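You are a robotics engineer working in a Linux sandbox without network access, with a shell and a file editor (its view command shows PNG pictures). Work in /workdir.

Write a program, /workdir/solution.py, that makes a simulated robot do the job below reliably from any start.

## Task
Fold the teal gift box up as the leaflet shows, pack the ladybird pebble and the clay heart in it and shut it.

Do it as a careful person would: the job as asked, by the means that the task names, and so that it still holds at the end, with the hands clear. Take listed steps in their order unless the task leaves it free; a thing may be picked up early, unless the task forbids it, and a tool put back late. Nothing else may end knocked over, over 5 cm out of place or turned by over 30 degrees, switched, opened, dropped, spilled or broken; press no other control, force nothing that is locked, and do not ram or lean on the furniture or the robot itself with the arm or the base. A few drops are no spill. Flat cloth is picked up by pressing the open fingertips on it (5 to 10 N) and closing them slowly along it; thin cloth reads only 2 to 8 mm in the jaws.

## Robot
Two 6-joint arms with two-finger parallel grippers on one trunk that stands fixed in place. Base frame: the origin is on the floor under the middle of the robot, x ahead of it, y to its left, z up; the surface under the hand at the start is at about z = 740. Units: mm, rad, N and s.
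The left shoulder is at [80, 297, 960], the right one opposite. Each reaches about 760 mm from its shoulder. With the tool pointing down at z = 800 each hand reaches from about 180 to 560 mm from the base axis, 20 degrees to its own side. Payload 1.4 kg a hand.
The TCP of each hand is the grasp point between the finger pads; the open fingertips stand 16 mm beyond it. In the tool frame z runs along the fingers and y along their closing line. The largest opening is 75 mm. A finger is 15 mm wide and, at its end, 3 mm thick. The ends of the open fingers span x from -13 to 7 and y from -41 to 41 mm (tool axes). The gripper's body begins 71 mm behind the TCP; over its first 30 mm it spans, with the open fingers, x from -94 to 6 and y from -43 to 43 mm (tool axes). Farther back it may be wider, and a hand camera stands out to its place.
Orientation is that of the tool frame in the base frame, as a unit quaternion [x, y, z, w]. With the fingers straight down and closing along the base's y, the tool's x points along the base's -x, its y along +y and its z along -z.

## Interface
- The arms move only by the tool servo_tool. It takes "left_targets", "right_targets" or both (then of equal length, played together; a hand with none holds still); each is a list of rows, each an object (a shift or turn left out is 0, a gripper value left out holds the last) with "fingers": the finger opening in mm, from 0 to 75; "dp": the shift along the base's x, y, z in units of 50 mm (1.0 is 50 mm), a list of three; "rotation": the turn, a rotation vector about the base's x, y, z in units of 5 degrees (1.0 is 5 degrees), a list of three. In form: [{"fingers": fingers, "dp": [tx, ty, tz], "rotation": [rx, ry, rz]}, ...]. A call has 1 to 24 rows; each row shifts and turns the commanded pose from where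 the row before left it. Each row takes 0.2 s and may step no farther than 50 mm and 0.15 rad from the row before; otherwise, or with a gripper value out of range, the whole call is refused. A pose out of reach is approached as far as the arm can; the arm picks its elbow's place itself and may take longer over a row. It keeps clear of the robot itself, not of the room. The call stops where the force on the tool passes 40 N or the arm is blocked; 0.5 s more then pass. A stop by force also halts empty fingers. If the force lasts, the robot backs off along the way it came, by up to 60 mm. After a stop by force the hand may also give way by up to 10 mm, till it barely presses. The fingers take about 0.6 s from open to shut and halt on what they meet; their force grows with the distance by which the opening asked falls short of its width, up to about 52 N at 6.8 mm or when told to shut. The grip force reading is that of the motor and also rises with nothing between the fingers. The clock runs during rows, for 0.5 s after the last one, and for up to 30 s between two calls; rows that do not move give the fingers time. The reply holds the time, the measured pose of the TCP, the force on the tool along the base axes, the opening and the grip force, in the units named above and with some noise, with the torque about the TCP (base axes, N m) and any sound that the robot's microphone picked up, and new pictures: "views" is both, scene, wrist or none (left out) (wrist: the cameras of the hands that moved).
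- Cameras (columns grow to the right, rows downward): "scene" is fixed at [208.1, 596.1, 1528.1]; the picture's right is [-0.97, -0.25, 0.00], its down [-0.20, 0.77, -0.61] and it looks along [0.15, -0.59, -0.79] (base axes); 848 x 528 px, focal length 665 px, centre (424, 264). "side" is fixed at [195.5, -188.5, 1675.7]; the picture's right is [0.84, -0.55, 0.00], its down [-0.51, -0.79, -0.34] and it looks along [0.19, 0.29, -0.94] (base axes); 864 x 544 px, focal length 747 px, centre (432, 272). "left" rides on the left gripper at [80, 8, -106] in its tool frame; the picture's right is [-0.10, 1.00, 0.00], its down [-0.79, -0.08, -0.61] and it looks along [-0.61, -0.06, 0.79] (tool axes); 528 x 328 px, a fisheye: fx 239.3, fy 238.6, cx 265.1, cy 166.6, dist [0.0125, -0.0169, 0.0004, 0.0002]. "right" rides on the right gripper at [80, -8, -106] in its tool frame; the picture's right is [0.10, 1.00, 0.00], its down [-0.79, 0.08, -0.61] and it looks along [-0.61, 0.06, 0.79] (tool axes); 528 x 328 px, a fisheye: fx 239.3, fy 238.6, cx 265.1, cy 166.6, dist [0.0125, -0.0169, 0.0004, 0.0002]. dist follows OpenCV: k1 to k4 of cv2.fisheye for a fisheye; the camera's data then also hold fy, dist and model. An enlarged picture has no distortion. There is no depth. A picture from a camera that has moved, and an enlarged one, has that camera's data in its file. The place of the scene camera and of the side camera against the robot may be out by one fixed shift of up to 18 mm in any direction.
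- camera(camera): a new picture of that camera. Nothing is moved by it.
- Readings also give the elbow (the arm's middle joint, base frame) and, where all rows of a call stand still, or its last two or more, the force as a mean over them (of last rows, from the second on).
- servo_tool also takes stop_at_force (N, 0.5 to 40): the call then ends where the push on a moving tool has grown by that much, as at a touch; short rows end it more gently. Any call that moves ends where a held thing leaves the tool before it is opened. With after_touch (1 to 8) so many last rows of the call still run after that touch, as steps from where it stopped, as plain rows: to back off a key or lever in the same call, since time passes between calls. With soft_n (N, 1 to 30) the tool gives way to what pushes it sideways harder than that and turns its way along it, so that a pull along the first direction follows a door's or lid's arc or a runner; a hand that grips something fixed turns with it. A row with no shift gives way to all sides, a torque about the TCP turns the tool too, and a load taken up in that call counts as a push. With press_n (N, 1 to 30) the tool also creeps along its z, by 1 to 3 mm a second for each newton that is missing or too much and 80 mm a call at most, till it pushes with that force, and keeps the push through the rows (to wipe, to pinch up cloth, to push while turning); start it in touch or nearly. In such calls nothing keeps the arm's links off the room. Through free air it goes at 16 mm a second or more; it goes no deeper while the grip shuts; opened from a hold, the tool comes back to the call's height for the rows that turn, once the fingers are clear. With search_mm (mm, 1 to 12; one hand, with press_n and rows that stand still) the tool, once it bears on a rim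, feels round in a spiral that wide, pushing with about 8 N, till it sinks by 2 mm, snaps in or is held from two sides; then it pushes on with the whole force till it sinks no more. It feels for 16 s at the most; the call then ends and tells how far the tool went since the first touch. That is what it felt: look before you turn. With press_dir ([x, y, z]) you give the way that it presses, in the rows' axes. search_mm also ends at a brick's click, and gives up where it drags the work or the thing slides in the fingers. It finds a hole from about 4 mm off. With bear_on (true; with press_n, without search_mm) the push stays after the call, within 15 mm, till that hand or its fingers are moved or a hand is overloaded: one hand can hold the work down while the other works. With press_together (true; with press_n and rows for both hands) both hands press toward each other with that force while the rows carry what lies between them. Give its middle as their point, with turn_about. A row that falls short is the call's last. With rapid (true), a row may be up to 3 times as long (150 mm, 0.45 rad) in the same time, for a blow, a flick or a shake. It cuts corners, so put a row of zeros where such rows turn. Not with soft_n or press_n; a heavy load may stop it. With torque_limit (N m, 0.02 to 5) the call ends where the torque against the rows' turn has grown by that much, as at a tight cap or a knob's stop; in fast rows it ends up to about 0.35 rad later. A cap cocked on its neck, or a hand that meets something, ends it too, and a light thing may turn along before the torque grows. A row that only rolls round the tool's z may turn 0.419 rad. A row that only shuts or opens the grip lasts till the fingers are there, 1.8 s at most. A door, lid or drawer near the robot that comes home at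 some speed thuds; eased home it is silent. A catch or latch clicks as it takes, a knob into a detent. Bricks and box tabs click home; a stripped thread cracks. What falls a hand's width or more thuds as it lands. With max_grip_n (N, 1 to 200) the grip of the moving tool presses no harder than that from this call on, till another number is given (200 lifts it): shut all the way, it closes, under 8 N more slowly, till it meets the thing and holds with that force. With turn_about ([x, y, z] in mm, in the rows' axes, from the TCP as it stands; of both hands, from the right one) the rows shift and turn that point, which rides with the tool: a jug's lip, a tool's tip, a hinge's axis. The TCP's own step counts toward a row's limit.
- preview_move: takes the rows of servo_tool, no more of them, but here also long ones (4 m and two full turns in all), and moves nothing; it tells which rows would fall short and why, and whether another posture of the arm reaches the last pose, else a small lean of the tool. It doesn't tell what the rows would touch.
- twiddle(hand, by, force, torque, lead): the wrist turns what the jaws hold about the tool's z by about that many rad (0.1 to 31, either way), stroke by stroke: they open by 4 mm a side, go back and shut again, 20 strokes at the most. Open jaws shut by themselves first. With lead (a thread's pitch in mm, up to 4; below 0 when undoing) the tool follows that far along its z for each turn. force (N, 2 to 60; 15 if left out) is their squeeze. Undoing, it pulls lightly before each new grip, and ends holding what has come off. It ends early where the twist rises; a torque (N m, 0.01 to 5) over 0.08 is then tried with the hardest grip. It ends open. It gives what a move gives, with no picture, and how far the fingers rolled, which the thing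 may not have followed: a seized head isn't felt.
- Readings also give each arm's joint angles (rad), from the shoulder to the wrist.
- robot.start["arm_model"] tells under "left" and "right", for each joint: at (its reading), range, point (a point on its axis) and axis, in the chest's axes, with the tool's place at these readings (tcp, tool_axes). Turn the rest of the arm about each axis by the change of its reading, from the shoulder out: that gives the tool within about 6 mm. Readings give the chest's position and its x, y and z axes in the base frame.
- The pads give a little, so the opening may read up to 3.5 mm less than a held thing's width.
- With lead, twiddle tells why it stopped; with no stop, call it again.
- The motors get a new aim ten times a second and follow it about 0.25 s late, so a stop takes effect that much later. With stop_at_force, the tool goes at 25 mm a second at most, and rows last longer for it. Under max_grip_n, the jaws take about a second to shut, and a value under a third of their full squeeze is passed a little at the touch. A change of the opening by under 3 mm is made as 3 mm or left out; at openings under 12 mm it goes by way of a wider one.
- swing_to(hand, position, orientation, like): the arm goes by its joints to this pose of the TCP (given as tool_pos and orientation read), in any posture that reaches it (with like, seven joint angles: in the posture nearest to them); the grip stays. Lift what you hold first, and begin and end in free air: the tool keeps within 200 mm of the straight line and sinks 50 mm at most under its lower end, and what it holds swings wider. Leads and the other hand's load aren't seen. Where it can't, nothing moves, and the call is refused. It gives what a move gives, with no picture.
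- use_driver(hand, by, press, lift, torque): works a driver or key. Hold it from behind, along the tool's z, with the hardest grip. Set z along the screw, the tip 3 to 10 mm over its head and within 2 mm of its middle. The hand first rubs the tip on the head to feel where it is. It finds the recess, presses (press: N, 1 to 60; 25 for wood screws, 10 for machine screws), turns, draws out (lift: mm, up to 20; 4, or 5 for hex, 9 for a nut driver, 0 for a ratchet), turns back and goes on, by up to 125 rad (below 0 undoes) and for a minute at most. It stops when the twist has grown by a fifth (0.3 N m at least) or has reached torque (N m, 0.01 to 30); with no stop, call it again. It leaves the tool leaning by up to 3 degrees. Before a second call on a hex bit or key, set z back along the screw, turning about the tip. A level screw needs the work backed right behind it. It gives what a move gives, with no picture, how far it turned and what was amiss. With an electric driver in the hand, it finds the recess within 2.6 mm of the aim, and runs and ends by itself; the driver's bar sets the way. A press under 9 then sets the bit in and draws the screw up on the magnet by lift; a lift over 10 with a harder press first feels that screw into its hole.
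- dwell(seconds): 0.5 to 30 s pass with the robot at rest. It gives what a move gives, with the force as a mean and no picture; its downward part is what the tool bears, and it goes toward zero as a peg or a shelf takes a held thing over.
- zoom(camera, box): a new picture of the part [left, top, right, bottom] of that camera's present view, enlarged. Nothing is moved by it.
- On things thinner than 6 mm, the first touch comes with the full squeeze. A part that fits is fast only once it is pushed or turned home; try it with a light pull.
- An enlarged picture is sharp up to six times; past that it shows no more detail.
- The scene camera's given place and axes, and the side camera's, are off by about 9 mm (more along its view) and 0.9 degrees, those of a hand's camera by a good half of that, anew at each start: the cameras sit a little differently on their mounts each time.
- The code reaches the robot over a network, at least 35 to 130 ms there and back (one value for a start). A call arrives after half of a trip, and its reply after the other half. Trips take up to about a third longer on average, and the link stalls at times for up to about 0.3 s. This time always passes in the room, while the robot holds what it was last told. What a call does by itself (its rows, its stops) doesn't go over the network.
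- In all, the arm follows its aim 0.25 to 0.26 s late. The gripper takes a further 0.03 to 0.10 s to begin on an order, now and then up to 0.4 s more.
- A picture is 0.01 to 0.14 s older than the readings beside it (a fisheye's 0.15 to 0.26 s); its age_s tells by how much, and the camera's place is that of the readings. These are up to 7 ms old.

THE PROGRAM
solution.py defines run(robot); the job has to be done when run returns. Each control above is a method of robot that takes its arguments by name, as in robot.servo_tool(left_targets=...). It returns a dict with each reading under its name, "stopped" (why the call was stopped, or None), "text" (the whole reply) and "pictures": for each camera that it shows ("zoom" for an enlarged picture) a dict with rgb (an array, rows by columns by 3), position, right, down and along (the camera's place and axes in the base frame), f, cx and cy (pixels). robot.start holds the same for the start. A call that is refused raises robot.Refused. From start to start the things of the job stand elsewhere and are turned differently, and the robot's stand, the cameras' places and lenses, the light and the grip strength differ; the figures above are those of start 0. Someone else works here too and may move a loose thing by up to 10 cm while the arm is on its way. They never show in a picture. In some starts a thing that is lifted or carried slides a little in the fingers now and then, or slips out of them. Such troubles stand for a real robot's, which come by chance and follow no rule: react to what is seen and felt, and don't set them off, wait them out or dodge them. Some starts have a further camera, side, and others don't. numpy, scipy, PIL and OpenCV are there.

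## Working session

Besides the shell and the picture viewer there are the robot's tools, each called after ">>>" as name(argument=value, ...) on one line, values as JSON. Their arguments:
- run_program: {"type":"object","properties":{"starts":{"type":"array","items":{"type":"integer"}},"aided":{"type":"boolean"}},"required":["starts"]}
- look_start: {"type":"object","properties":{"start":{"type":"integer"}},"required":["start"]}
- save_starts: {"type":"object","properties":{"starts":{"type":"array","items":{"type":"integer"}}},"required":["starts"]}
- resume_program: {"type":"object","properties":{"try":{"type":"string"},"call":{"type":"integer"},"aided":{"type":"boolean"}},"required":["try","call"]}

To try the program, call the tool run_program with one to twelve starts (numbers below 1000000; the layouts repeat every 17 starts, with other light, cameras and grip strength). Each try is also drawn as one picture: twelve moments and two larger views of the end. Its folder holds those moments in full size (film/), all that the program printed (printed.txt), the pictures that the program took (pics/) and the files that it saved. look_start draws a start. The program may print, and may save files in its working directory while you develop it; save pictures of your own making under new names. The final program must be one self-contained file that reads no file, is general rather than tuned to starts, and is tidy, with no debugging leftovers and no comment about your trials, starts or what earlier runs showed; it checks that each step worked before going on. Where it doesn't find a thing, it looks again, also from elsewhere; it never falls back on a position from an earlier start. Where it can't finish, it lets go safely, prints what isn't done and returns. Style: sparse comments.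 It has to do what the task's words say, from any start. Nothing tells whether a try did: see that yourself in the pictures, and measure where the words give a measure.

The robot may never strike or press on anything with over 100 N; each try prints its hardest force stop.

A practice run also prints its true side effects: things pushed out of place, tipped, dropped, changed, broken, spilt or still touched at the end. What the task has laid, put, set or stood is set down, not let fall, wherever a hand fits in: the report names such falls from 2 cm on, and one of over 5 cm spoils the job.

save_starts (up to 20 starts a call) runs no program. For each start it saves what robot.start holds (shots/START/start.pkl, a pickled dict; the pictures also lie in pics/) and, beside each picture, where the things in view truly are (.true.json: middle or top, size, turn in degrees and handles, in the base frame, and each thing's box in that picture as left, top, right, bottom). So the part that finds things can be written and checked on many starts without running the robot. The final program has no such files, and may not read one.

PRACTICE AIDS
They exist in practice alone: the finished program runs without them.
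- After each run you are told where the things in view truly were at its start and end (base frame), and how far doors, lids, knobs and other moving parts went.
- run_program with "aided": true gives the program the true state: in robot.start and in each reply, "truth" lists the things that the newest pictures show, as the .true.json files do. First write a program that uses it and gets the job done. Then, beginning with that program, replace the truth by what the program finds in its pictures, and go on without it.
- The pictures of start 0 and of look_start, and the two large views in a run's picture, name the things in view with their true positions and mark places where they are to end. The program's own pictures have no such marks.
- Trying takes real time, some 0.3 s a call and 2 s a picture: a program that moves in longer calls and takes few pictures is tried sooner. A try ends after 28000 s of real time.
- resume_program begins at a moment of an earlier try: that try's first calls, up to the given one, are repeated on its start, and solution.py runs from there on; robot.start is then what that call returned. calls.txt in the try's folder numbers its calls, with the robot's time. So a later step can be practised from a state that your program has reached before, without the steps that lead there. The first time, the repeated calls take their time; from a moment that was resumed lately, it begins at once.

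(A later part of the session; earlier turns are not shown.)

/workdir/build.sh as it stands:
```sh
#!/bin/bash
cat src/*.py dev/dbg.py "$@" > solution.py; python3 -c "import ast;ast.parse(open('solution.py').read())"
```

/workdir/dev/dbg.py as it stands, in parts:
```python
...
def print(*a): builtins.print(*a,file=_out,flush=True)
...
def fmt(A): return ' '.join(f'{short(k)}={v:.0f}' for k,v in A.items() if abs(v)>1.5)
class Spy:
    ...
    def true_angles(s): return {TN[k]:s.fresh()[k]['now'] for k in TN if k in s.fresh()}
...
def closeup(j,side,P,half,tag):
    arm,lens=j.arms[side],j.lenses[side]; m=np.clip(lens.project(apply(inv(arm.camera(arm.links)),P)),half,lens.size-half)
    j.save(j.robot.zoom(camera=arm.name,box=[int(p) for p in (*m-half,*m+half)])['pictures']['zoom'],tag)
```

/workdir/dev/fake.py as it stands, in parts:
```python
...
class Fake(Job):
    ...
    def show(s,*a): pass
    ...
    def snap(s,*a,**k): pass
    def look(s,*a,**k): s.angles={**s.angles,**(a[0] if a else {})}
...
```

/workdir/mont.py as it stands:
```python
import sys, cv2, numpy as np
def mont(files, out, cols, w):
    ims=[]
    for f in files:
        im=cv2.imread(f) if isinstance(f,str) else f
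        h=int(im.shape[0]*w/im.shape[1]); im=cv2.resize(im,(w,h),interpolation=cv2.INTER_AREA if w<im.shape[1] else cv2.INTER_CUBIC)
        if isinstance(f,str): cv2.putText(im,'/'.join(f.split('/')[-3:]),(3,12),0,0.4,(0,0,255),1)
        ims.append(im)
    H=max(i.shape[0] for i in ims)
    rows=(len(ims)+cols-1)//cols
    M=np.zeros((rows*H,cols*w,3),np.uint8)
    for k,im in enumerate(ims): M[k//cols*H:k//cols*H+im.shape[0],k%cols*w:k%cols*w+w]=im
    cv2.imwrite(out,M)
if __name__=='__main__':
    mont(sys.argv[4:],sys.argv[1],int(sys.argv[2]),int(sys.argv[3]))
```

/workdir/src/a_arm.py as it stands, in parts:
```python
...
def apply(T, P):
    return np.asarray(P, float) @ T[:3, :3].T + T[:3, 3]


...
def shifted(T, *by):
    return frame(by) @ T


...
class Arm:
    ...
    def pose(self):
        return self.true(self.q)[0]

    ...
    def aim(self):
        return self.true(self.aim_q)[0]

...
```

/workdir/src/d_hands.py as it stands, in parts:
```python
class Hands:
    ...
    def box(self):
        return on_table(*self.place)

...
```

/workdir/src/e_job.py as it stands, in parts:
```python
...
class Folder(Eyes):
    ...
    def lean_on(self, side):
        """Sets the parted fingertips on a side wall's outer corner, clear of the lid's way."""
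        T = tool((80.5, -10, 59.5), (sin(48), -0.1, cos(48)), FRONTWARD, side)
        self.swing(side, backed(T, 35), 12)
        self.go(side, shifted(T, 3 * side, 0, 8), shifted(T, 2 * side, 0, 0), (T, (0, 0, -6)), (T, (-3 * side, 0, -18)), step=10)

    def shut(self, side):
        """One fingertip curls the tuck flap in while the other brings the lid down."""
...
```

>>> run_program(starts=[19,23,26,29,30,31,32], aided=true)

```text
start 19: the program ran to its end; ended at 1084 s after 628 calls; force stops 0; side effects: gift box lid is still touched; gift box flap is still touched; picture: runs/106_start19/film.png
truly, at the start (base frame, mm): teal gift box middle [276.0, 8.0, 741.0], turned -94.0 degrees; ladybird pebble middle [392.0, 143.0, 751.0], turned 69.0 degrees; teal gift box inside top [280.0, 8.0, 743.0], turned -94.0 degrees; clay heart middle [447.0, -345.0, 748.0], turned -122.0 degrees; teal gift box left outer wall middle [284.0, 122.0, 741.0], turned to -0.0 degrees (shut 90.0, open 0.0); teal gift box left wall top middle [287.0, 156.0, 741.0], turned to -0.0 degrees (shut 90.0, open 0.0); teal gift box left back ear middle [361.0, 104.0, 741.0], turned to 0.0 degrees (shut 90.0, open 0.0); teal gift box left inner wall middle [289.0, 188.0, 741.0], turned to -0.0 degrees (shut 90.0, open 0.0); white one-by-four window frame middle [272.0, -543.0, 761.0], turned 93.0 degrees; teal gift box left front ear middle [205.0, 115.0, 741.0], turned to -0.0 degrees (shut 90.0, open 0.0); teal gift box back wall middle [356.0, 2.0, 741.0], turned to -0.0 degrees (shut 90.0, open 0.0); teal gift box left lid wing middle [440.0, 91.0, 741.0], turned to 0.0 degrees (shut 90.0, open 0.0); teal gift box front wall middle [197.0, 14.0, 741.0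], turned to 0.0 degrees (shut 90.0, open 0.0); black one-by-two brick middle [268.0, -624.0, 752.0], turned -88.0 degrees; teal gift box lid middle [433.0, -3.0, 741.0], turned to -0.0 degrees (shut 90.0, open 0.0); orange three-by-eight building plate middle [349.0, -575.0, 745.0], turned 89.0 degrees
truly, at the end (base frame, mm): teal gift box middle [346.0, -157.0, 795.0], turned -174.0 degrees; ladybird pebble middle [374.0, -181.0, 782.0], turned 69.0 degrees; teal gift box inside top [346.0, -161.0, 794.0], turned -174.0 degrees; clay heart middle [340.0, -190.0, 788.0], turned 43.0 degrees; teal gift box tuck flap middle [394.0, -247.0, 903.0], turned to 100.5 degrees (shut 90.0, open 0.0); teal gift box lid middle [378.0, -252.0, 856.0], turned to 4.3 degrees (shut 90.0, open 0.0); teal gift box right lid wing middle [314.0, -239.0, 890.0], turned to 95.3 degrees (shut 90.0, open 0.0); teal gift box left lid wing middle [445.0, -225.0, 842.0], turned to 93.6 degrees (shut 90.0, open 0.0); teal gift box right wall top middle [291.0, -196.0, 870.0], turned to 89.3 degrees (shut 90.0, open 0.0); teal gift box back wall middle [351.0, -214.0, 793.0], turned to 90.1 degrees (shut 90.0, open 0.0); teal gift box left wall top middle [441.0, -181.0, 815.0], turned to 91.5 degrees (shut 90.0, open 0.0); teal gift box right inner wall middle [285.0, -180.0, 845.0], turned to 90.0 degrees (shut 90.0, open 0.0); teal gift box front wall middle [361.0, -131.0, 844.0], turned to 90.0 degrees (shut 90.0, open 0.0); teal gift box right back ear middle [278.0, -203.0, 830.0], turned to 89.4 degrees (shut 90.0, open 0.0); teal gift box right outer wall middle [278.0, -181.0, 847.0], turned to 89.5 degrees (shut 90.0, open 0.0); teal gift box right front ear middle [283.0, -156.0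, 859.0], turned to 89.4 degrees (shut 90.0, open 0.0)
truly, parts that move: teal gift box left outer wall turns from 90 (shut) to 0 (open) degrees: -0 at the start, -1.3 to 90.5 on the way, 89.6 at the end; teal gift box left wall top turns from 90 (shut) to 0 (open) degrees: -0 at the start, -0.3 to 92.8 on the way, 91.5 at the end; teal gift box left back ear turns from 90 (shut) to 0 (open) degrees: 0 at the start, -0.5 to 167.3 on the way, 89.9 at the end; teal gift box left inner wall turns from 90 (shut) to 0 (open) degrees: -0 at the start, -0 to 138.8 on the way, 87.7 at the end; teal gift box left front ear turns from 90 (shut) to 0 (open) degrees: -0 at the start, -0 to 171.9 on the way, 90 at the end; teal gift box back wall turns from 90 (shut) to 0 (open) degrees: -0 at the start, -0 to 93 on the way, 90.1 at the end; teal gift box left lid wing turns from 90 (shut) to 0 (open) degrees: 0 at the start, -2.7 to 164.8 on the way, 93.6 at the end; teal gift box front wall turns from 90 (shut) to 0 (open) degrees: 0 at the start, 0 to 128 on the way, 90 at the end

start 23: the program ran to its end; ended at 1087 s after 627 calls; force stops 0; side effects: gift box lid is still touched; gift box flap is still touched; picture: runs/106_start23/film.png
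truly, at the start (base frame, mm): teal gift box middle [442.0, -62.0, 741.0], turned -59.0 degrees; ladybird pebble middle [575.0, 180.0, 751.0], turned 153.0 degrees; teal gift box inside top [446.0, -60.0, 743.0], turned -59.0 degrees; clay heart middle [496.0, -356.0, 748.0], turned 162.0 degrees; white one-by-four window frame middle [372.0, -543.0, 761.0], turned 93.0 degrees; black one-by-two brick middle [368.0, -624.0, 752.0], turned -88.0 degrees; orange three-by-eight building plate middle [449.0, -575.0, 745.0], turned 89.0 degrees; mercury ball middle [423.0, 613.0, 773.0], turned -170.0 degrees; pink two-by-three brick middle [524.0, -535.0, 752.0], turned -88.0 degrees; pink two-by-three brick middle [523.0, -613.0, 752.0], turned 89.0 degrees; light blue two-by-four brick middle [587.0, -544.0, 752.0], turned -87.0 degrees; painting block middle [498.0, 645.0, 750.0], turned -90.0 degrees; white two-by-three brick middle [589.0, -630.0, 752.0], turned 93.0 degrees; neptune ball middle [573.0, 613.0, 781.0], turned -170.0 degrees; white two-by-three brick middle [588.0, -712.0, 752.0], turned 88.0 degrees; teal gift box left inner wall middle [350.0, 94.0, 741.0], turned to -0.0 degrees (shut 90.0, open 0.0)
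truly, at the end (base frame, mm): teal gift box middle [343.0, -156.0, 795.0], turned -174.0 degrees; ladybird pebble middle [392.0, -181.0, 773.0], turned 19.0 degrees; teal gift box inside top [343.0, -160.0, 794.0], turned -174.0 degrees; clay heart middle [336.0, -189.0, 788.0], turned 44.0 degrees; teal gift box tuck flap middle [391.0, -243.0, 905.0], turned to 96.9 degrees (shut 90.0, open 0.0); teal gift box lid middle [375.0, -249.0, 856.0], turned to 7.7 degrees (shut 90.0, open 0.0); teal gift box right lid wing middle [310.0, -236.0, 889.0], turned to 94.4 degrees (shut 90.0, open 0.0); teal gift box left lid wing middle [441.0, -223.0, 842.0], turned to 95.0 degrees (shut 90.0, open 0.0); teal gift box right wall top middle [288.0, -196.0, 869.0], turned to 85.4 degrees (shut 90.0, open 0.0); teal gift box back wall middle [348.0, -213.0, 793.0], turned to 90.1 degrees (shut 90.0, open 0.0); teal gift box left wall top middle [439.0, -181.0, 816.0], turned to 91.7 degrees (shut 90.0, open 0.0); teal gift box front wall middle [359.0, -131.0, 845.0], turned to 90.4 degrees (shut 90.0, open 0.0); teal gift box right inner wall middle [282.0, -180.0, 845.0], turned to 93.9 degrees (shut 90.0, open 0.0); teal gift box right outer wall middle [275.0, -180.0, 847.0], turned to 89.6 degrees (shut 90.0, open 0.0); teal gift box right back ear middle [275.0, -202.0, 830.0], turned to 89.4 degrees (shut 90.0, open 0.0); teal gift box right front ear middle [281.0, -156.0, 859.0], turned to 89.5 degrees (shut 90.0, open 0.0)
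truly, parts that move: teal gift box left inner wall turns from 90 (shut) to 0 (open) degrees: -0 at the start, -0 to 137.4 on the way, 86.6 at the end; teal gift box left wall top turns from 90 (shut) to 0 (open) degrees: -0 at the start, -0.3 to 94 on the way, 91.7 at the end; teal gift box left outer wall turns from 90 (shut) to 0 (open) degrees: -0 at the start, -1.5 to 90.5 on the way, 89.6 at the end; teal gift box left back ear turns from 90 (shut) to 0 (open) degrees: 0 at the start, -0.8 to 166.5 on the way, 90 at the end; teal gift box left lid wing turns from 90 (shut) to 0 (open) degrees: 0 at the start, 0 to 165.3 on the way, 95 at the end; teal gift box right front ear turns from 90 (shut) to 0 (open) degrees: -0 at the start, -0 to 172 on the way, 89.5 at the end; teal gift box front wall turns from 90 (shut) to 0 (open) degrees: 0 at the start, 0 to 123.6 on the way, 90.4 at the end; teal gift box right outer wall turns from 90 (shut) to 0 (open) degrees: -0 at the start, -0.1 to 90.5 on the way, 89.6 at the end

start 26: the program ran to its end; ended at 1162 s after 682 calls; force stops 0; side effects: gift box lid is still touched; gift box flap is still touched; picture: runs/106_start26/film.png
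truly, at the start (base frame, mm): teal gift box middle [432.0, 18.0, 741.0], turned 142.0 degrees; ladybird pebble middle [470.0, 266.0, 751.0], turned 176.0 degrees; teal gift box inside top [429.0, 15.0, 743.0], turned 142.0 degrees; clay heart middle [474.0, -302.0, 748.0], turned -17.0 degrees; teal gift box right wall top middle [316.0, 110.0, 741.0], turned to -0.0 degrees (shut 90.0, open 0.0); teal gift box right inner wall middle [290.0, 130.0, 741.0], turned to -0.0 degrees (shut 90.0, open 0.0); teal gift box right outer wall middle [342.0, 89.0, 741.0], turned to -0.0 degrees (shut 90.0, open 0.0); teal gift box right back ear middle [304.0, 20.0, 741.0], turned to 0.0 degrees (shut 90.0, open 0.0); teal gift box right front ear middle [400.0, 142.0, 741.0], turned to -0.0 degrees (shut 90.0, open 0.0); teal gift box right lid wing middle [261.0, -47.0, 741.0], turned to -0.0 degrees (shut 90.0, open 0.0); teal gift box back wall middle [383.0, -44.0, 741.0], turned to -0.0 degrees (shut 90.0, open 0.0); teal gift box front wall middle [481.0, 81.0, 741.0], turned to 0.0 degrees (shut 90.0, open 0.0); white one-by-four window frame middle [422.0, -443.0, 761.0], turned 93.0 degrees; black one-by-two brick middle [418.0, -524.0, 752.0], turned -88.0 degrees; teal gift box lid middle [334.0, -105.0, 741.0], turned to -0.0 degrees (shut 90.0, open 0.0); teal gift box left back ear middle [463.0, -105.0, 741.0], turned to 0.0 degrees (shut 90.0, open 0.0)
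truly, at the end (base frame, mm): teal gift box middle [335.0, -160.0, 795.0], turned -179.0 degrees; ladybird pebble middle [383.0, -188.0, 773.0], turned 35.0 degrees; teal gift box inside top [334.0, -164.0, 795.0], turned -179.0 degrees; clay heart middle [360.0, -167.0, 793.0], turned -139.0 degrees; teal gift box tuck flap middle [382.0, -243.0, 906.0], turned to 104.8 degrees (shut 90.0, open 0.0); teal gift box lid middle [364.0, -252.0, 862.0], turned to 6.1 degrees (shut 90.0, open 0.0); teal gift box right lid wing middle [302.0, -233.0, 897.0], turned to 94.0 degrees (shut 90.0, open 0.0); teal gift box left lid wing middle [433.0, -230.0, 843.0], turned to 92.8 degrees (shut 90.0, open 0.0); teal gift box right wall top middle [281.0, -192.0, 875.0], turned to 90.3 degrees (shut 90.0, open 0.0); teal gift box back wall middle [337.0, -218.0, 797.0], turned to 89.9 degrees (shut 90.0, open 0.0); teal gift box left wall top middle [430.0, -188.0, 814.0], turned to 93.1 degrees (shut 90.0, open 0.0); teal gift box front wall middle [353.0, -132.0, 842.0], turned to 90.4 degrees (shut 90.0, open 0.0); teal gift box right inner wall middle [275.0, -177.0, 850.0], turned to 89.0 degrees (shut 90.0, open 0.0); teal gift box right back ear middle [266.0, -200.0, 836.0], turned to 89.4 degrees (shut 90.0, open 0.0); teal gift box right outer wall middle [268.0, -177.0, 852.0], turned to 89.5 degrees (shut 90.0, open 0.0); teal gift box left inner wall middle [416.0, -174.0, 791.0], turned to 86.2 degrees (shut 90.0, open 0.0)
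truly, parts that move: teal gift box right wall top turns from 90 (shut) to 0 (open) degrees: -0 at the start, -0.1 to 94 on the way, 90.3 at the end; teal gift box right inner wall turns from 90 (shut) to 0 (open) degrees: -0 at the start, -0 to 136.9 on the way, 89 at the end; teal gift box right outer wall turns from 90 (shut) to 0 (open) degrees: -0 at the start, -0.1 to 90.5 on the way, 89.5 at the end; teal gift box right back ear turns from 90 (shut) to 0 (open) degrees: 0 at the start, -0.5 to 165.7 on the way, 89.4 at the end; teal gift box right front ear turns from 90 (shut) to 0 (open) degrees: -0 at the start, -0 to 172 on the way, 89.4 at the end; teal gift box right lid wing turns from 90 (shut) to 0 (open) degrees: -0 at the start, -0 to 162.6 on the way, 94 at the end; teal gift box back wall turns from 90 (shut) to 0 (open) degrees: -0 at the start, -0 to 93 on the way, 89.9 at the end; teal gift box front wall turns from 90 (shut) to 0 (open) degrees: 0 at the start, 0 to 125.7 on the way, 90.4 at the end

start 29: the program ran to its end; ended at 1049 s after 623 calls; force stops 2, the hardest at 53 N; side effects: gift box lid is still touched; gift box flap is still touched; picture: runs/106_start29/film.png
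truly, at the start (base frame, mm): teal gift box middle [323.0, -4.0, 741.0], turned -64.0 degrees; ladybird pebble middle [442.0, 220.0, 751.0], turned 170.0 degrees; teal gift box inside top [326.0, -3.0, 743.0], turned -64.0 degrees; clay heart middle [434.0, -254.0, 748.0], turned -10.0 degrees; teal gift box right inner wall middle [402.0, -167.0, 741.0], turned to -0.0 degrees (shut 90.0, open 0.0); teal gift box right wall top middle [387.0, -137.0, 741.0], turned to -0.0 degrees (shut 90.0, open 0.0); teal gift box right outer wall middle [372.0, -107.0, 741.0], turned to -0.0 degrees (shut 90.0, open 0.0); teal gift box right front ear middle [297.0, -129.0, 741.0], turned to -0.0 degrees (shut 90.0, open 0.0); teal gift box right back ear middle [437.0, -61.0, 741.0], turned to 0.0 degrees (shut 90.0, open 0.0); teal gift box front wall middle [251.0, -39.0, 741.0], turned to 0.0 degrees (shut 90.0, open 0.0); white one-by-four window frame middle [322.0, -443.0, 761.0], turned 93.0 degrees; teal gift box right lid wing middle [505.0, -20.0, 741.0], turned to 0.0 degrees (shut 90.0, open 0.0); teal gift box back wall middle [394.0, 30.0, 741.0], turned to -0.0 degrees (shut 90.0, open 0.0); pink two-by-three brick middle [474.0, -435.0, 752.0], turned -88.0 degrees; orange three-by-eight building plate middle [399.0, -475.0, 745.0], turned 89.0 degrees; mercury ball middle [373.0, 713.0, 773.0], turned -170.0 degrees
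truly, at the end (base frame, mm): teal gift box middle [341.0, -159.0, 794.0], turned -177.0 degrees; ladybird pebble middle [391.0, -184.0, 773.0], turned 43.0 degrees; teal gift box inside top [341.0, -163.0, 793.0], turned -177.0 degrees; clay heart middle [347.0, -185.0, 788.0], turned -164.0 degrees; teal gift box tuck flap middle [389.0, -245.0, 906.0], turned to 100.9 degrees (shut 90.0, open 0.0); teal gift box lid middle [372.0, -251.0, 860.0], turned to 3.4 degrees (shut 90.0, open 0.0); teal gift box right lid wing middle [309.0, -235.0, 894.0], turned to 95.6 degrees (shut 90.0, open 0.0); teal gift box left lid wing middle [440.0, -227.0, 844.0], turned to 93.8 degrees (shut 90.0, open 0.0); teal gift box right wall top middle [287.0, -193.0, 872.0], turned to 78.2 degrees (shut 90.0, open 0.0); teal gift box back wall middle [345.0, -217.0, 796.0], turned to 90.0 degrees (shut 90.0, open 0.0); teal gift box left wall top middle [436.0, -184.0, 814.0], turned to 91.4 degrees (shut 90.0, open 0.0); teal gift box right inner wall middle [280.0, -179.0, 847.0], turned to 101.0 degrees (shut 90.0, open 0.0); teal gift box front wall middle [357.0, -131.0, 841.0], turned to 90.4 degrees (shut 90.0, open 0.0); teal gift box right back ear middle [272.0, -201.0, 833.0], turned to 89.4 degrees (shut 90.0, open 0.0); teal gift box right outer wall middle [273.0, -178.0, 848.0], turned to 89.7 degrees (shut 90.0, open 0.0); teal gift box left inner wall middle [422.0, -170.0, 792.0], turned to 87.9 degrees (shut 90.0, open 0.0)
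truly, parts that move: teal gift box right inner wall turns from 90 (shut) to 0 (open) degrees: -0 at the start, -0 to 137.8 on the way, 101 at the end; teal gift box right wall top turns from 90 (shut) to 0 (open) degrees: -0 at the start, -0.1 to 81.8 on the way, 78.2 at the end; teal gift box right outer wall turns from 90 (shut) to 0 (open) degrees: -0 at the start, -0.1 to 90.6 on the way, 89.7 at the end; teal gift box right front ear turns from 90 (shut) to 0 (open) degrees: -0 at the start, -0 to 172 on the way, 89.5 at the end; teal gift box right back ear turns from 90 (shut) to 0 (open) degrees: 0 at the start, -0.8 to 167.2 on the way, 89.4 at the end; teal gift box front wall turns from 90 (shut) to 0 (open) degrees: 0 at the start, 0 to 124.7 on the way, 90.4 at the end; teal gift box right lid wing turns from 90 (shut) to 0 (open) degrees: 0 at the start, 0 to 165.8 on the way, 95.6 at the end; teal gift box back wall turns from 90 (shut) to 0 (open) degrees: -0 at the start, -0 to 93 on the way, 90 at the end

start 30: the program ran to its end; ended at 1082 s after 616 calls; force stops 0; side effects: gift box lid is still touched; gift box flap is still touched; picture: runs/106_start30/film.png
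truly, at the start (base frame, mm): teal gift box middle [411.0, -40.0, 741.0], turned 98.0 degrees; ladybird pebble middle [541.0, 274.0, 751.0], turned 123.0 degrees; teal gift box inside top [407.0, -40.0, 743.0], turned 98.0 degrees; clay heart middle [537.0, -362.0, 748.0], turned -79.0 degrees; teal gift box right back ear middle [320.0, 50.0, 741.0], turned to 0.0 degrees (shut 90.0, open 0.0); teal gift box left lid wing middle [269.0, -155.0, 741.0], turned to 0.0 degrees (shut 90.0, open 0.0); teal gift box right wall top middle [391.0, 107.0, 741.0], turned to -0.0 degrees (shut 90.0, open 0.0); teal gift box right inner wall middle [386.0, 139.0, 741.0], turned to -0.0 degrees (shut 90.0, open 0.0); teal gift box left back ear middle [348.0, -151.0, 741.0], turned to 0.0 degrees (shut 90.0, open 0.0); teal gift box right outer wall middle [395.0, 73.0, 741.0], turned to -0.0 degrees (shut 90.0, open 0.0); teal gift box right lid wing middle [243.0, 31.0, 741.0], turned to 0.0 degrees (shut 90.0, open 0.0); teal gift box lid middle [255.0, -62.0, 741.0], turned to -0.0 degrees (shut 90.0, open 0.0); teal gift box back wall middle [333.0, -51.0, 741.0], turned to -0.0 degrees (shut 90.0, open 0.0); teal gift box left outer wall middle [427.0, -153.0, 741.0], turned to -0.0 degrees (shut 90.0, open 0.0); teal gift box tuck flap middle [182.0, -72.0, 741.0], turned to -0.0 degrees (shut 90.0, open 0.0); teal gift box left wall top middle [432.0, -186.0, 741.0], turned to -0.0 degrees (shut 90.0, open 0.0)
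truly, at the end (base frame, mm): teal gift box middle [334.0, -164.0, 795.0], turned -178.0 degrees; ladybird pebble middle [382.0, -191.0, 773.0], turned 32.0 degrees; teal gift box inside top [334.0, -168.0, 794.0], turned -178.0 degrees; clay heart middle [339.0, -192.0, 788.0], turned -178.0 degrees; teal gift box tuck flap middle [380.0, -249.0, 905.0], turned to 103.0 degrees (shut 90.0, open 0.0); teal gift box lid middle [362.0, -256.0, 860.0], turned to 6.4 degrees (shut 90.0, open 0.0); teal gift box right lid wing middle [300.0, -237.0, 894.0], turned to 94.4 degrees (shut 90.0, open 0.0); teal gift box left lid wing middle [431.0, -234.0, 843.0], turned to 94.3 degrees (shut 90.0, open 0.0); teal gift box right wall top middle [279.0, -197.0, 873.0], turned to 84.1 degrees (shut 90.0, open 0.0); teal gift box back wall middle [336.0, -221.0, 796.0], turned to 90.1 degrees (shut 90.0, open 0.0); teal gift box left wall top middle [429.0, -192.0, 814.0], turned to 92.7 degrees (shut 90.0, open 0.0); teal gift box front wall middle [352.0, -137.0, 843.0], turned to 90.0 degrees (shut 90.0, open 0.0); teal gift box right inner wall middle [273.0, -182.0, 848.0], turned to 95.2 degrees (shut 90.0, open 0.0); teal gift box right back ear middle [264.0, -204.0, 834.0], turned to 89.4 degrees (shut 90.0, open 0.0); teal gift box right outer wall middle [266.0, -181.0, 850.0], turned to 89.6 degrees (shut 90.0, open 0.0); teal gift box left inner wall middle [415.0, -177.0, 792.0], turned to 86.6 degrees (shut 90.0, open 0.0)
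truly, parts that move: teal gift box right back ear turns from 90 (shut) to 0 (open) degrees: 0 at the start, -0.5 to 163 on the way, 89.4 at the end; teal gift box left lid wing turns from 90 (shut) to 0 (open) degrees: 0 at the start, 0 to 162.4 on the way, 94.3 at the end; teal gift box right wall top turns from 90 (shut) to 0 (open) degrees: -0 at the start, -0.1 to 87.1 on the way, 84.1 at the end; teal gift box right inner wall turns from 90 (shut) to 0 (open) degrees: -0 at the start, -0 to 136.8 on the way, 95.2 at the end; teal gift box left back ear turns from 90 (shut) to 0 (open) degrees: 0 at the start, -0.5 to 170.8 on the way, 90 at the end; teal gift box right outer wall turns from 90 (shut) to 0 (open) degrees: -0 at the start, -0.1 to 90.5 on the way, 89.6 at the end; teal gift box right lid wing turns from 90 (shut) to 0 (open) degrees: 0 at the start, 0 to 169.6 on the way, 94.4 at the end; teal gift box lid turns from 90 (shut) to 0 (open) degrees: -0 at the start, -6.3 to 31.9 on the way, 6.4 at the end

start 31: the program ran to its end; ended at 1045 s after 616 calls; force stops 0; side effects: gift box lid is still touched; gift box flap is still touched; picture: runs/106_start31/film.png
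truly, at the start (base frame, mm): teal gift box middle [399.0, 114.0, 741.0], turned -90.0 degrees; ladybird pebble middle [596.0, 260.0, 751.0], turned -159.0 degrees; teal gift box inside top [403.0, 114.0, 743.0], turned -90.0 degrees; clay heart middle [479.0, -266.0, 748.0], turned 64.0 degrees; teal gift box left wall top middle [400.0, 262.0, 741.0], turned to -0.0 degrees (shut 90.0, open 0.0); teal gift box left front ear middle [322.0, 216.0, 741.0], turned to -0.0 degrees (shut 90.0, open 0.0); teal gift box left outer wall middle [400.0, 228.0, 741.0], turned to -0.0 degrees (shut 90.0, open 0.0); teal gift box left inner wall middle [400.0, 295.0, 741.0], turned to -0.0 degrees (shut 90.0, open 0.0); teal gift box right inner wall middle [399.0, -67.0, 741.0], turned to -0.0 degrees (shut 90.0, open 0.0); teal gift box right wall top middle [399.0, -34.0, 741.0], turned to -0.0 degrees (shut 90.0, open 0.0); teal gift box right front ear middle [321.0, 13.0, 741.0], turned to -0.0 degrees (shut 90.0, open 0.0); teal gift box right outer wall middle [399.0, 0.0, 741.0], turned to -0.0 degrees (shut 90.0, open 0.0); teal gift box left back ear middle [478.0, 215.0, 741.0], turned to 0.0 degrees (shut 90.0, open 0.0); teal gift box front wall middle [320.0, 114.0, 741.0], turned to 0.0 degrees (shut 90.0, open 0.0); teal gift box right back ear middle [477.0, 13.0, 741.0], turned to 0.0 degrees (shut 90.0, open 0.0); teal gift box back wall middle [479.0, 114.0, 741.0], turned to -0.0 degrees (shut 90.0, open 0.0)
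truly, at the end (base frame, mm): teal gift box middle [359.0, -156.0, 796.0], turned -174.0 degrees; ladybird pebble middle [385.0, -180.0, 784.0], turned 94.0 degrees; teal gift box inside top [359.0, -160.0, 795.0], turned -174.0 degrees; clay heart middle [342.0, -181.0, 798.0], turned -135.0 degrees; teal gift box tuck flap middle [405.0, -244.0, 901.0], turned to 103.0 degrees (shut 90.0, open 0.0); teal gift box lid middle [389.0, -250.0, 856.0], turned to 8.6 degrees (shut 90.0, open 0.0); teal gift box right lid wing middle [325.0, -237.0, 888.0], turned to 94.2 degrees (shut 90.0, open 0.0); teal gift box left lid wing middle [457.0, -223.0, 841.0], turned to 92.4 degrees (shut 90.0, open 0.0); teal gift box right wall top middle [304.0, -197.0, 869.0], turned to 90.8 degrees (shut 90.0, open 0.0); teal gift box back wall middle [363.0, -213.0, 792.0], turned to 90.2 degrees (shut 90.0, open 0.0); teal gift box left wall top middle [454.0, -182.0, 816.0], turned to 91.1 degrees (shut 90.0, open 0.0); teal gift box front wall middle [374.0, -132.0, 846.0], turned to 90.4 degrees (shut 90.0, open 0.0); teal gift box right inner wall middle [297.0, -180.0, 845.0], turned to 88.6 degrees (shut 90.0, open 0.0); teal gift box right outer wall middle [291.0, -181.0, 847.0], turned to 89.6 degrees (shut 90.0, open 0.0); teal gift box right back ear middle [290.0, -202.0, 830.0], turned to 89.6 degrees (shut 90.0, open 0.0); teal gift box right front ear middle [296.0, -157.0, 860.0], turned to 89.4 degrees (shut 90.0, open 0.0)
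truly, parts that move: teal gift box left wall top turns from 90 (shut) to 0 (open) degrees: -0 at the start, -0.3 to 92.3 on the way, 91.1 at the end; teal gift box left front ear turns from 90 (shut) to 0 (open) degrees: -0 at the start, -0 to 172 on the way, 90 at the end; teal gift box left outer wall turns from 90 (shut) to 0 (open) degrees: -0 at the start, -0.7 to 90.5 on the way, 89.6 at the end; teal gift box left inner wall turns from 90 (shut) to 0 (open) degrees: -0 at the start, -0 to 137 on the way, 88.1 at the end; teal gift box right inner wall turns from 90 (shut) to 0 (open) degrees: -0 at the start, -0 to 131.4 on the way, 88.6 at the end; teal gift box right wall top turns from 90 (shut) to 0 (open) degrees: -0 at the start, -0 to 93.7 on the way, 90.8 at the end; teal gift box right front ear turns from 90 (shut) to 0 (open) degrees: -0 at the start, -0 to 169.6 on the way, 89.4 at the end; teal gift box right outer wall turns from 90 (shut) to 0 (open) degrees: -0 at the start, -0.1 to 90.4 on the way, 89.6 at the end

start 32: the program ran to its end; ended at 851 s after 526 calls; force stops 0; side effects: none; picture: runs/106_start32/film.png
truly, at the start (base frame, mm): teal gift box middle [329.0, -64.0, 741.0], turned -66.0 degrees; ladybird pebble middle [378.0, 255.0, 751.0], turned -70.0 degrees; teal gift box inside top [333.0, -63.0, 743.0], turned -66.0 degrees; clay heart middle [424.0, -325.0, 748.0], turned -148.0 degrees; teal gift box left back ear middle [359.0, 60.0, 741.0], turned to 0.0 degrees (shut 90.0, open 0.0); teal gift box left wall top middle [268.0, 70.0, 741.0], turned to -0.0 degrees (shut 90.0, open 0.0); teal gift box left outer wall middle [282.0, 40.0, 741.0], turned to -0.0 degrees (shut 90.0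, open 0.0); teal gift box left inner wall middle [255.0, 100.0, 741.0], turned to -0.0 degrees (shut 90.0, open 0.0); teal gift box left lid wing middle [434.0, 86.0, 741.0], turned to 0.0 degrees (shut 90.0, open 0.0); teal gift box left front ear middle [216.0, -4.0, 741.0], turned to -0.0 degrees (shut 90.0, open 0.0); teal gift box back wall middle [402.0, -32.0, 741.0], turned to -0.0 degrees (shut 90.0, open 0.0); white one-by-four window frame middle [322.0, -493.0, 761.0], turned 93.0 degrees; teal gift box lid middle [473.0, 0.0, 741.0], turned to -0.0 degrees (shut 90.0, open 0.0); black one-by-two brick middle [318.0, -574.0, 752.0], turned -88.0 degrees; teal gift box front wall middle [257.0, -97.0, 741.0], turned to 0.0 degrees (shut 90.0, open 0.0); teal gift box tuck flap middle [540.0, 31.0, 741.0], turned to -0.0 degrees (shut 90.0, open 0.0)
truly, at the end (base frame, mm): teal gift box middle [417.0, -5.0, 741.0], turned -90.0 degrees; ladybird pebble middle [513.0, 287.0, 751.0], turned -27.0 degrees; teal gift box inside top [421.0, -5.0, 743.0], turned -90.0 degrees; clay heart middle [502.0, -303.0, 748.0], turned 166.0 degrees; teal gift box left inner wall middle [417.0, 174.0, 753.0], turned to 19.4 degrees (shut 90.0, open 0.0); teal gift box right inner wall middle [417.0, -184.0, 752.0], turned to 19.9 degrees (shut 90.0, open 0.0); teal gift box left wall top middle [417.0, 143.0, 742.0], turned to 0.6 degrees (shut 90.0, open 0.0); teal gift box left lid wing middle [490.0, 89.0, 847.0], turned to -0.7 degrees (shut 90.0, open 0.0); teal gift box right wall top middle [417.0, -153.0, 742.0], turned to 0.8 degrees (shut 90.0, open 0.0); teal gift box right lid wing middle [489.0, -99.0, 847.0], turned to 1.2 degrees (shut 90.0, open 0.0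); teal gift box left outer wall middle [417.0, 109.0, 742.0], turned to 0.8 degrees (shut 90.0, open 0.0); teal gift box right front ear middle [379.0, -84.0, 776.0], turned to 92.4 degrees (shut 90.0, open 0.0); teal gift box left front ear middle [379.0, 71.0, 776.0], turned to 100.3 degrees (shut 90.0, open 0.0); teal gift box right outer wall middle [417.0, -119.0, 741.0], turned to -0.0 degrees (shut 90.0, open 0.0); teal gift box left back ear middle [451.0, 72.0, 774.0], turned to 97.1 degrees (shut 90.0, open 0.0); teal gift box right back ear middle [451.0, -85.0, 774.0], turned to 90.9 degrees (shut 90.0, open 0.0)
truly, parts that move: teal gift box left back ear turns from 90 (shut) to 0 (open) degrees: 0 at the start, -0.9 to 167.6 on the way, 97.1 at the end; teal gift box left wall top turns from 90 (shut) to 0 (open) degrees: -0 at the start, -0.3 to 11.5 on the way, 0.6 at the end; teal gift box left outer wall turns from 90 (shut) to 0 (open) degrees: -0 at the start, -1.1 to 1.3 on the way, 0.8 at the end; teal gift box left inner wall turns from 90 (shut) to 0 (open) degrees: -0 at the start, -0 to 44.1 on the way, 19.4 at the end; teal gift box left lid wing turns from 90 (shut) to 0 (open) degrees: 0 at the start, -7.9 to 0.2 on the way, -0.7 at the end; teal gift box left front ear turns from 90 (shut) to 0 (open) degrees: -0 at the start, -0 to 172 on the way, 100.3 at the end; teal gift box back wall turns from 90 (shut) to 0 (open) degrees: -0 at the start, -0 to 93 on the way, 77.6 at the end; teal gift box lid turns from 90 (shut) to 0 (open) degrees: -0 at the start, -2.1 to 7.8 on the way, -0.8 at the end
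```

```bash
cd /workdir; python3 sm.py 106_start3[01] 'shut|rouble|TROUBLE|FAIL|BAD|recover|turn_tuck|turn_wing|ABORT' 14 | cut -c1-140; grep -n "# .* shut" runs/106_start31/out.txt runs/105_start5/out.txt | cut -c1-160; python3 sm.py 106_start32 'stand_walls|rouble|TROUBLE|ABORT' 40 | head -9 | cut -c1-140
```

```text
== runs/106_start30
544 shut [420, -2.0] -91 0 lid=25 tuck=96 tR=84
554 shut_lid [ 341 -159 -180] tilt 37 lid=6 tuck=104 tR=84 iR=95 | err [ 85 160 88] lid=-7 tuck=-48 tR=7 iR=-6 sh 0.02 FAIL BAD
trouble: the box isn't to be made out
562 recover [ 341 -159 -179] tilt 37 lid=6 tuck=104 tR=84 iR=95 | err [ 85 160 87] lid=-7 tuck=-48 tR=7 iR=-6 sh 0.05 FAIL BAD
570 shut_lid [ 340 -160 -179] tilt 37 lid=6 tuck=104 tR=84 iR=95 | err [ 86 161 87] lid=-7 tuck=-48 tR=7 iR=-6 sh 0.05 FAIL BAD
trouble: the box isn't to be made out
580 recover [ 340 -160 -179] tilt 37 lid=6 tuck=103 tR=84 iR=95 | err [ 86 161 87] lid=-8 tuck=-47 tR=7 iR=-6 sh 0.01 FAIL BAD
588 shut_lid [ 340 -161 -179] tilt 37 lid=6 tuck=103 tR=84 iR=95 | err [ 86 162 87] lid=-8 tuck=-47 tR=7 iR=-6 sh 0.05 FAIL BAD
trouble: the box isn't to be made out
598 recover [ 340 -161 -179] tilt 37 lid=6 tuck=103 tR=84 iR=95 | err [ 86 162 87] lid=-8 tuck=-47 tR=7 iR=-6 sh 0.01 FAIL BAD
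606 shut_lid [ 339 -161 -178] tilt 37 lid=6 tuck=103 tR=84 iR=95 | err [ 87 162 86] lid=-8 tuck=-47 tR=7 iR=-6 sh 0.05 FAIL BAD
trouble: the box isn't to be made out
616 recover [ 339 -162 -178] tilt 37 lid=6 tuck=103 tR=84 iR=95 | err [ 87 163 86] lid=-8 tuck=-47 tR=7 iR=-6 sh 0.02 FAIL BAD
TROUBLE the box isn't to be made out
== runs/106_start31
544 shut [428, 6.0] -91 0 lid=27 tuck=98
554 shut_lid [ 345 -153 -175] tilt 41 lid=8 tuck=104 | err [ 70 160 83] lid=-9 tuck=-49 feR=5 beR=4 sh 0.05 FAIL BAD
trouble: the box isn't to be made out
562 recover [ 345 -153 -175] tilt 41 lid=8 tuck=104 | err [ 70 160 83] lid=-9 tuck=-49 feR=5 beR=4 sh 0.02 FAIL BAD
570 shut_lid [ 345 -153 -175] tilt 41 lid=8 tuck=104 | err [ 70 160 83] lid=-9 tuck=-48 feR=5 beR=4 sh 0.04 FAIL BAD
trouble: the box isn't to be made out
580 recover [ 345 -154 -175] tilt 40 lid=9 tuck=103 | err [ 70 161 83] lid=-9 tuck=-48 feR=5 beR=4 sh 0.03 FAIL BAD
588 shut_lid [ 345 -154 -175] tilt 40 lid=9 tuck=103 | err [ 70 161 83] lid=-9 tuck=-48 feR=5 beR=4 sh 0.04 FAIL BAD
trouble: the box isn't to be made out
598 recover [ 345 -155 -174] tilt 40 lid=9 tuck=103 | err [ 70 162 82] lid=-9 tuck=-48 feR=5 beR=4 sh 0.03 FAIL BAD
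606 shut_lid [ 345 -155 -174] tilt 40 lid=9 tuck=103 | err [ 70 162 82] lid=-9 tuck=-48 feR=5 beR=4 sh 0.04 FAIL BAD
trouble: the box isn't to be made out
616 recover [ 345 -155 -174] tilt 40 lid=9 tuck=103 | err [ 70 162 82] lid=-9 tuck=-48 feR=5 beR=4 sh 0.02 FAIL BAD
TROUBLE the box isn't to be made out
runs/106_start31/out.txt:134:   # 537 shut R p [ 1.3  1.6 89.6] err [ 1.3 19.2 17.9] F [1.6 0.  4.9] o 42.5 g 2.4
runs/106_start31/out.txt:136:   # 542 shut R p [-3.3 -4.7 73.8] err [-3.3 35.6 11. ] F [ 1.2  1.7 14.3] o 74.9 g 1.7
runs/105_start5/out.txt:130:   # 523 shut R p [  1.2 -19.8  73.6] err [ 1.2 -1.6  2.8] F [ 1.2 -3.6  7.4] o 42.9 g 3.9
runs/105_start5/out.txt:132:   # 528 shut R p [  1.8 -37.2  61.7] err [ 1.8  3.3 -0. ] F [ 0.8 -0.4 13.4] o 74.6 g 0.0
== runs/106_start32
331 stand_walls [416 3.3 -88] | feR=7
338 stand_walls [415 3.3 -88] front=93 back=82 feL=104 iL=19 | feR=7
345 stand_walls [415 3.3 -88] iL=19 | feR=6
352 stand_walls [416 3.1 -88] front=74 back=93 beL=100 wL=-8 iL=19 | back=-2 lid=3 wL=8 feR=6 BAD
359 stand_walls [416 3.3 -88] iL=19 | feR=6
366 stand_walls [416 3.2 -88] front=93 back=83 feL=103 iL=19 | feR=5
trouble: the long walls don't stand
381 stand_walls [416 3.3 -88]
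```

```bash
cd /workdir && sed -n 130,137p runs/106_start31/out.txt | cut -c1-170; rm -f v/m.png; python3 mont.py v/m.png 4 450 $(ls runs/106_start31/p*_shut.jpg | head -2) $(ls runs/105_start5/p*_shut.jpg | head -2)
```

```text
518 turn_wing [415.2   6.  -91.4] tuck=56 feL=89 feR=90 beR=90 | err [1.9 0.7 0.2] tuck=-3 feL=3 feR=5 beR=4 sh 0.88  
527 fold_lid [415.2   6.  -91.2] feL=89 feR=90 beR=89 | err [ 1.1  0.4 -0.1] feL=2 feR=5 beR=5 sh 0.92  
MARK fold_lid 527 t=936 cpu=51
533 shut_lid [415.4   5.9 -91.1] feL=90 | err [ 0.8  0.4 -0.3] feL=2 sh 0.90  
   # 537 shut R p [ 1.3  1.6 89.6] err [ 1.3 19.2 17.9] F [1.6 0.  4.9] o 42.5 g 2.4
539   shut [428.0, 6.0, 741.0] -91.0 0 lid=34 tuck=134
   # 542 shut R p [-3.3 -4.7 73.8] err [-3.3 35.6 11. ] F [ 1.2  1.7 14.3] o 74.9 g 1.7
544   shut [428.0, 6.0, 741.0] -91.0 0 lid=27 tuck=98
```

View /workdir/v/m.png

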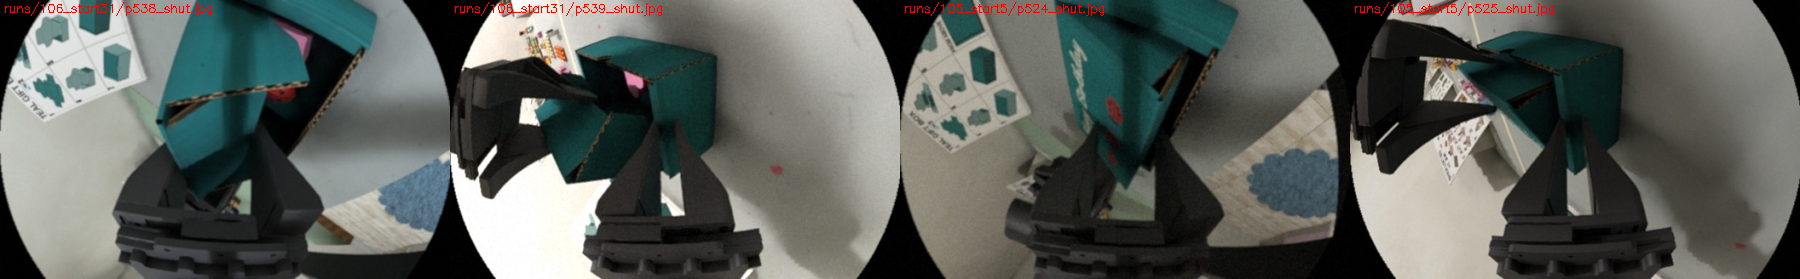

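```bash
cd /workdir && cat > dev/x2.py <<'E'
def main(j):
    j.lean_on(-1); j.look(); j.show('lean',-1)
    go=j.go
    def g(side,*path,**kw):
        if len(path)<8: return go(side,*path,**kw)
        n=len(path)-14; go(side,*path[:n],**kw)
        for k in range(n,len(path)-3,2):
            go(side,*path[k:k+2],**kw); closeup(j,-1,apply(j.box,(-72,5,64)),70,'c'); A=j.robot.true_angles()
            print(j.robot.n,(j.pose(1)-j.aim(1))[:3,3],j.pose(-1)[:3,3],fmt({k:A[k] for k in A if k in('lid','tuck',('wing',1),('wing',-1))}))
        raise KeyboardInterrupt
    j.go=g; j.shut(1)
E
./build.sh runs/106_start31/mark_fold_lid.txt dev/x2.py
```

```text
(no output)
```

>>> resume_program(try="106_start31", call=527, aided=true)

```text
start 31: the program ran to its end; ended at 962 s after 22 calls; force stops 0; side effects: gift box lid is still touched; gift box flap is still touched; gift box left roll is still touched; picture: runs/107_start31/film.png
truly, at the start (base frame, mm): teal gift box middle [399.0, 114.0, 741.0], turned -90.0 degrees; ladybird pebble middle [596.0, 260.0, 751.0], turned -159.0 degrees; teal gift box inside top [403.0, 114.0, 743.0], turned -90.0 degrees; clay heart middle [479.0, -266.0, 748.0], turned 64.0 degrees; teal gift box left wall top middle [400.0, 262.0, 741.0], turned to -0.0 degrees (shut 90.0, open 0.0); teal gift box left front ear middle [322.0, 216.0, 741.0], turned to -0.0 degrees (shut 90.0, open 0.0); teal gift box left outer wall middle [400.0, 228.0, 741.0], turned to -0.0 degrees (shut 90.0, open 0.0); teal gift box left inner wall middle [400.0, 295.0, 741.0], turned to -0.0 degrees (shut 90.0, open 0.0); teal gift box right inner wall middle [399.0, -67.0, 741.0], turned to -0.0 degrees (shut 90.0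, open 0.0); teal gift box right wall top middle [399.0, -34.0, 741.0], turned to -0.0 degrees (shut 90.0, open 0.0); teal gift box right front ear middle [321.0, 13.0, 741.0], turned to -0.0 degrees (shut 90.0, open 0.0); teal gift box right outer wall middle [399.0, 0.0, 741.0], turned to -0.0 degrees (shut 90.0, open 0.0); teal gift box left back ear middle [478.0, 215.0, 741.0], turned to 0.0 degrees (shut 90.0, open 0.0); teal gift box front wall middle [320.0, 114.0, 741.0], turned to 0.0 degrees (shut 90.0, open 0.0); teal gift box right back ear middle [477.0, 13.0, 741.0], turned to 0.0 degrees (shut 90.0, open 0.0); teal gift box back wall middle [479.0, 114.0, 741.0], turned to -0.0 degrees (shut 90.0, open 0.0)
truly, at the end (base frame, mm): teal gift box middle [428.0, 6.0, 741.0], turned -91.0 degrees; ladybird pebble middle [429.0, 31.0, 754.0], turned -179.0 degrees; teal gift box inside top [432.0, 6.0, 743.0], turned -91.0 degrees; clay heart middle [426.0, -24.0, 751.0], turned -41.0 degrees; teal gift box tuck flap middle [420.0, 6.0, 856.0], turned to 136.9 degrees (shut 90.0, open 0.0); teal gift box left wall top middle [429.0, 85.0, 802.0], turned to 90.4 degrees (shut 90.0, open 0.0); teal gift box lid middle [450.0, 5.0, 843.0], turned to 30.6 degrees (shut 90.0, open 0.0); teal gift box left lid wing middle [433.0, 77.0, 831.0], turned to 92.7 degrees (shut 90.0, open 0.0); teal gift box left outer wall middle [429.0, 89.0, 772.0], turned to 90.4 degrees (shut 90.0, open 0.0); teal gift box left inner wall middle [429.0, 82.0, 773.0], turned to 89.8 degrees (shut 90.0, open 0.0); teal gift box left front ear middle [402.0, 86.0, 770.0], turned to 90.3 degrees (shut 90.0, open 0.0); teal gift box left back ear middle [456.0, 85.0, 770.0], turned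 to 90.3 degrees (shut 90.0, open 0.0); teal gift box right lid wing middle [430.0, -65.0, 831.0], turned to 94.3 degrees (shut 90.0, open 0.0); teal gift box right wall top middle [426.0, -75.0, 802.0], turned to 91.0 degrees (shut 90.0, open 0.0); teal gift box front wall middle [379.0, 7.0, 772.0], turned to 90.4 degrees (shut 90.0, open 0.0); teal gift box back wall middle [476.0, 5.0, 772.0], turned to 91.3 degrees (shut 90.0, open 0.0)
truly, parts that move: teal gift box left wall top turns from 90 (shut) to 0 (open) degrees: -0 at the start, -0.3 to 90.5 on the way, 90.4 at the end; teal gift box left front ear turns from 90 (shut) to 0 (open) degrees: -0 at the start, -0 to 172 on the way, 90.3 at the end; teal gift box left outer wall turns from 90 (shut) to 0 (open) degrees: -0 at the start, -0.7 to 90.5 on the way, 90.4 at the end; teal gift box left inner wall turns from 90 (shut) to 0 (open) degrees: -0 at the start, -0 to 137 on the way, 89.8 at the end; teal gift box right inner wall turns from 90 (shut) to 0 (open) degrees: -0 at the start, -0 to 131.4 on the way, 88.4 at the end; teal gift box right wall top turns from 90 (shut) to 0 (open) degrees: -0 at the start, -0 to 93.7 on the way, 91 at the end; teal gift box right front ear turns from 90 (shut) to 0 (open) degrees: -0 at the start, -0 to 169.6 on the way, 89.5 at the end; teal gift box right outer wall turns from 90 (shut) to 0 (open) degrees: -0 at the start, -0.1 to 90.4 on the way, 89.5 at the end
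```

```bash
cd /workdir && d=$(ls -d runs/107*); cut -c1-170 $d/out.txt; rm -f v/m.png; python3 mont.py v/m.png 4 400 $(ls $d/p*_c.jpg | sed -n '2,5p')
```

```text
534 main [415.4   5.9 -91.1]  | err [ 0.9  0.2 -0.3] feL=2 sh 0.90  
   # 534 lean L p [-83.6 -14.6  53.7] err [-2.8 -4.5 -5.8] F [-4.9 -1.1 18.9] o 12.9 g 5.2
539 [ 1.7 10.   1.4] [-83.5 -14.6  53.6] lid=12 tuck=132 wL=93 wR=94
541 [ 1.6 12.6  2.2] [-83.5 -14.6  53.6] lid=16 tuck=134 wL=93 wR=94
543 [ 1.3 15.1  4.8] [-83.4 -14.6  53.6] lid=20 tuck=137 wL=93 wR=94
545 [ 1.6 15.   6. ] [-83.4 -14.6  53.6] lid=28 tuck=140 wL=93 wR=94
547 [ 1.6 15.1  7.4] [-83.3 -14.6  53.6] lid=32 tuck=138 wL=93 wR=94
549 [ 1.3 20.2 11.9] [-83.3 -14.6  53.6] lid=31 tuck=137 wL=93 wR=94
ABORT
```

View /workdir/v/m.png

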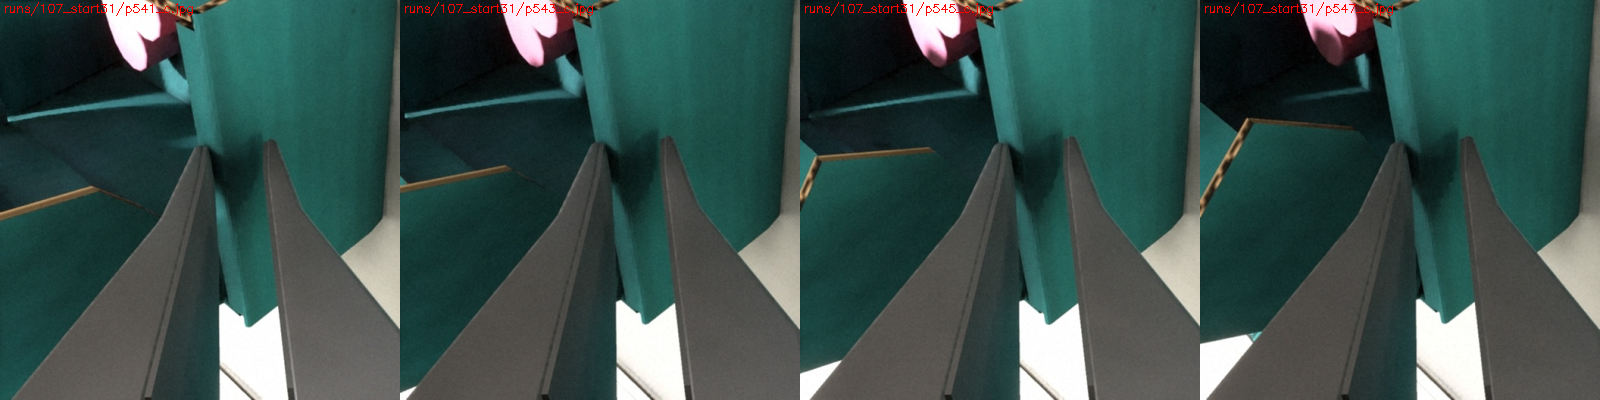

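```bash
cd /workdir && cat > dev/x2.py <<'E'
def main(j):
    j.lean_on(-1); j.look()
    go=j.go; first=[1]
    def g(side,*path,**kw):
        if len(path)<8 or not first: return go(side,*path,**kw)
        first.clear(); n=len(path)-18; go(side,*path[:n-3],**kw); off=np.zeros(3)
        for k in range(n-3,len(path),3):
            go(side,*[(shifted(T,*off),*r) for T,*r in path[k:k+3]],**kw,views='wrist'); j.snap('c',-1,quiet=True); A=j.robot.true_angles(); e=(j.pose(1)-path[k+2][0])[:3,3]
            print(j.robot.n,path[k+2][0][:3,3],'e',e,'off',off,'F',j.box[:3,:3].T@j.robot.last['right_wrist_force'],'ff',path[k+2][1],round(path[k+2][2]),j.arms[1].opening,fmt({k:A[k] for k in A if k in('lid','tuck','back')}))
            off=np.clip(off-0.7*e,-20,20)
    j.go=g; j.shut(1); j.snap('end')
E
./build.sh runs/106_start31/mark_fold_lid.txt dev/x2.py
```

```text
(no output)
```

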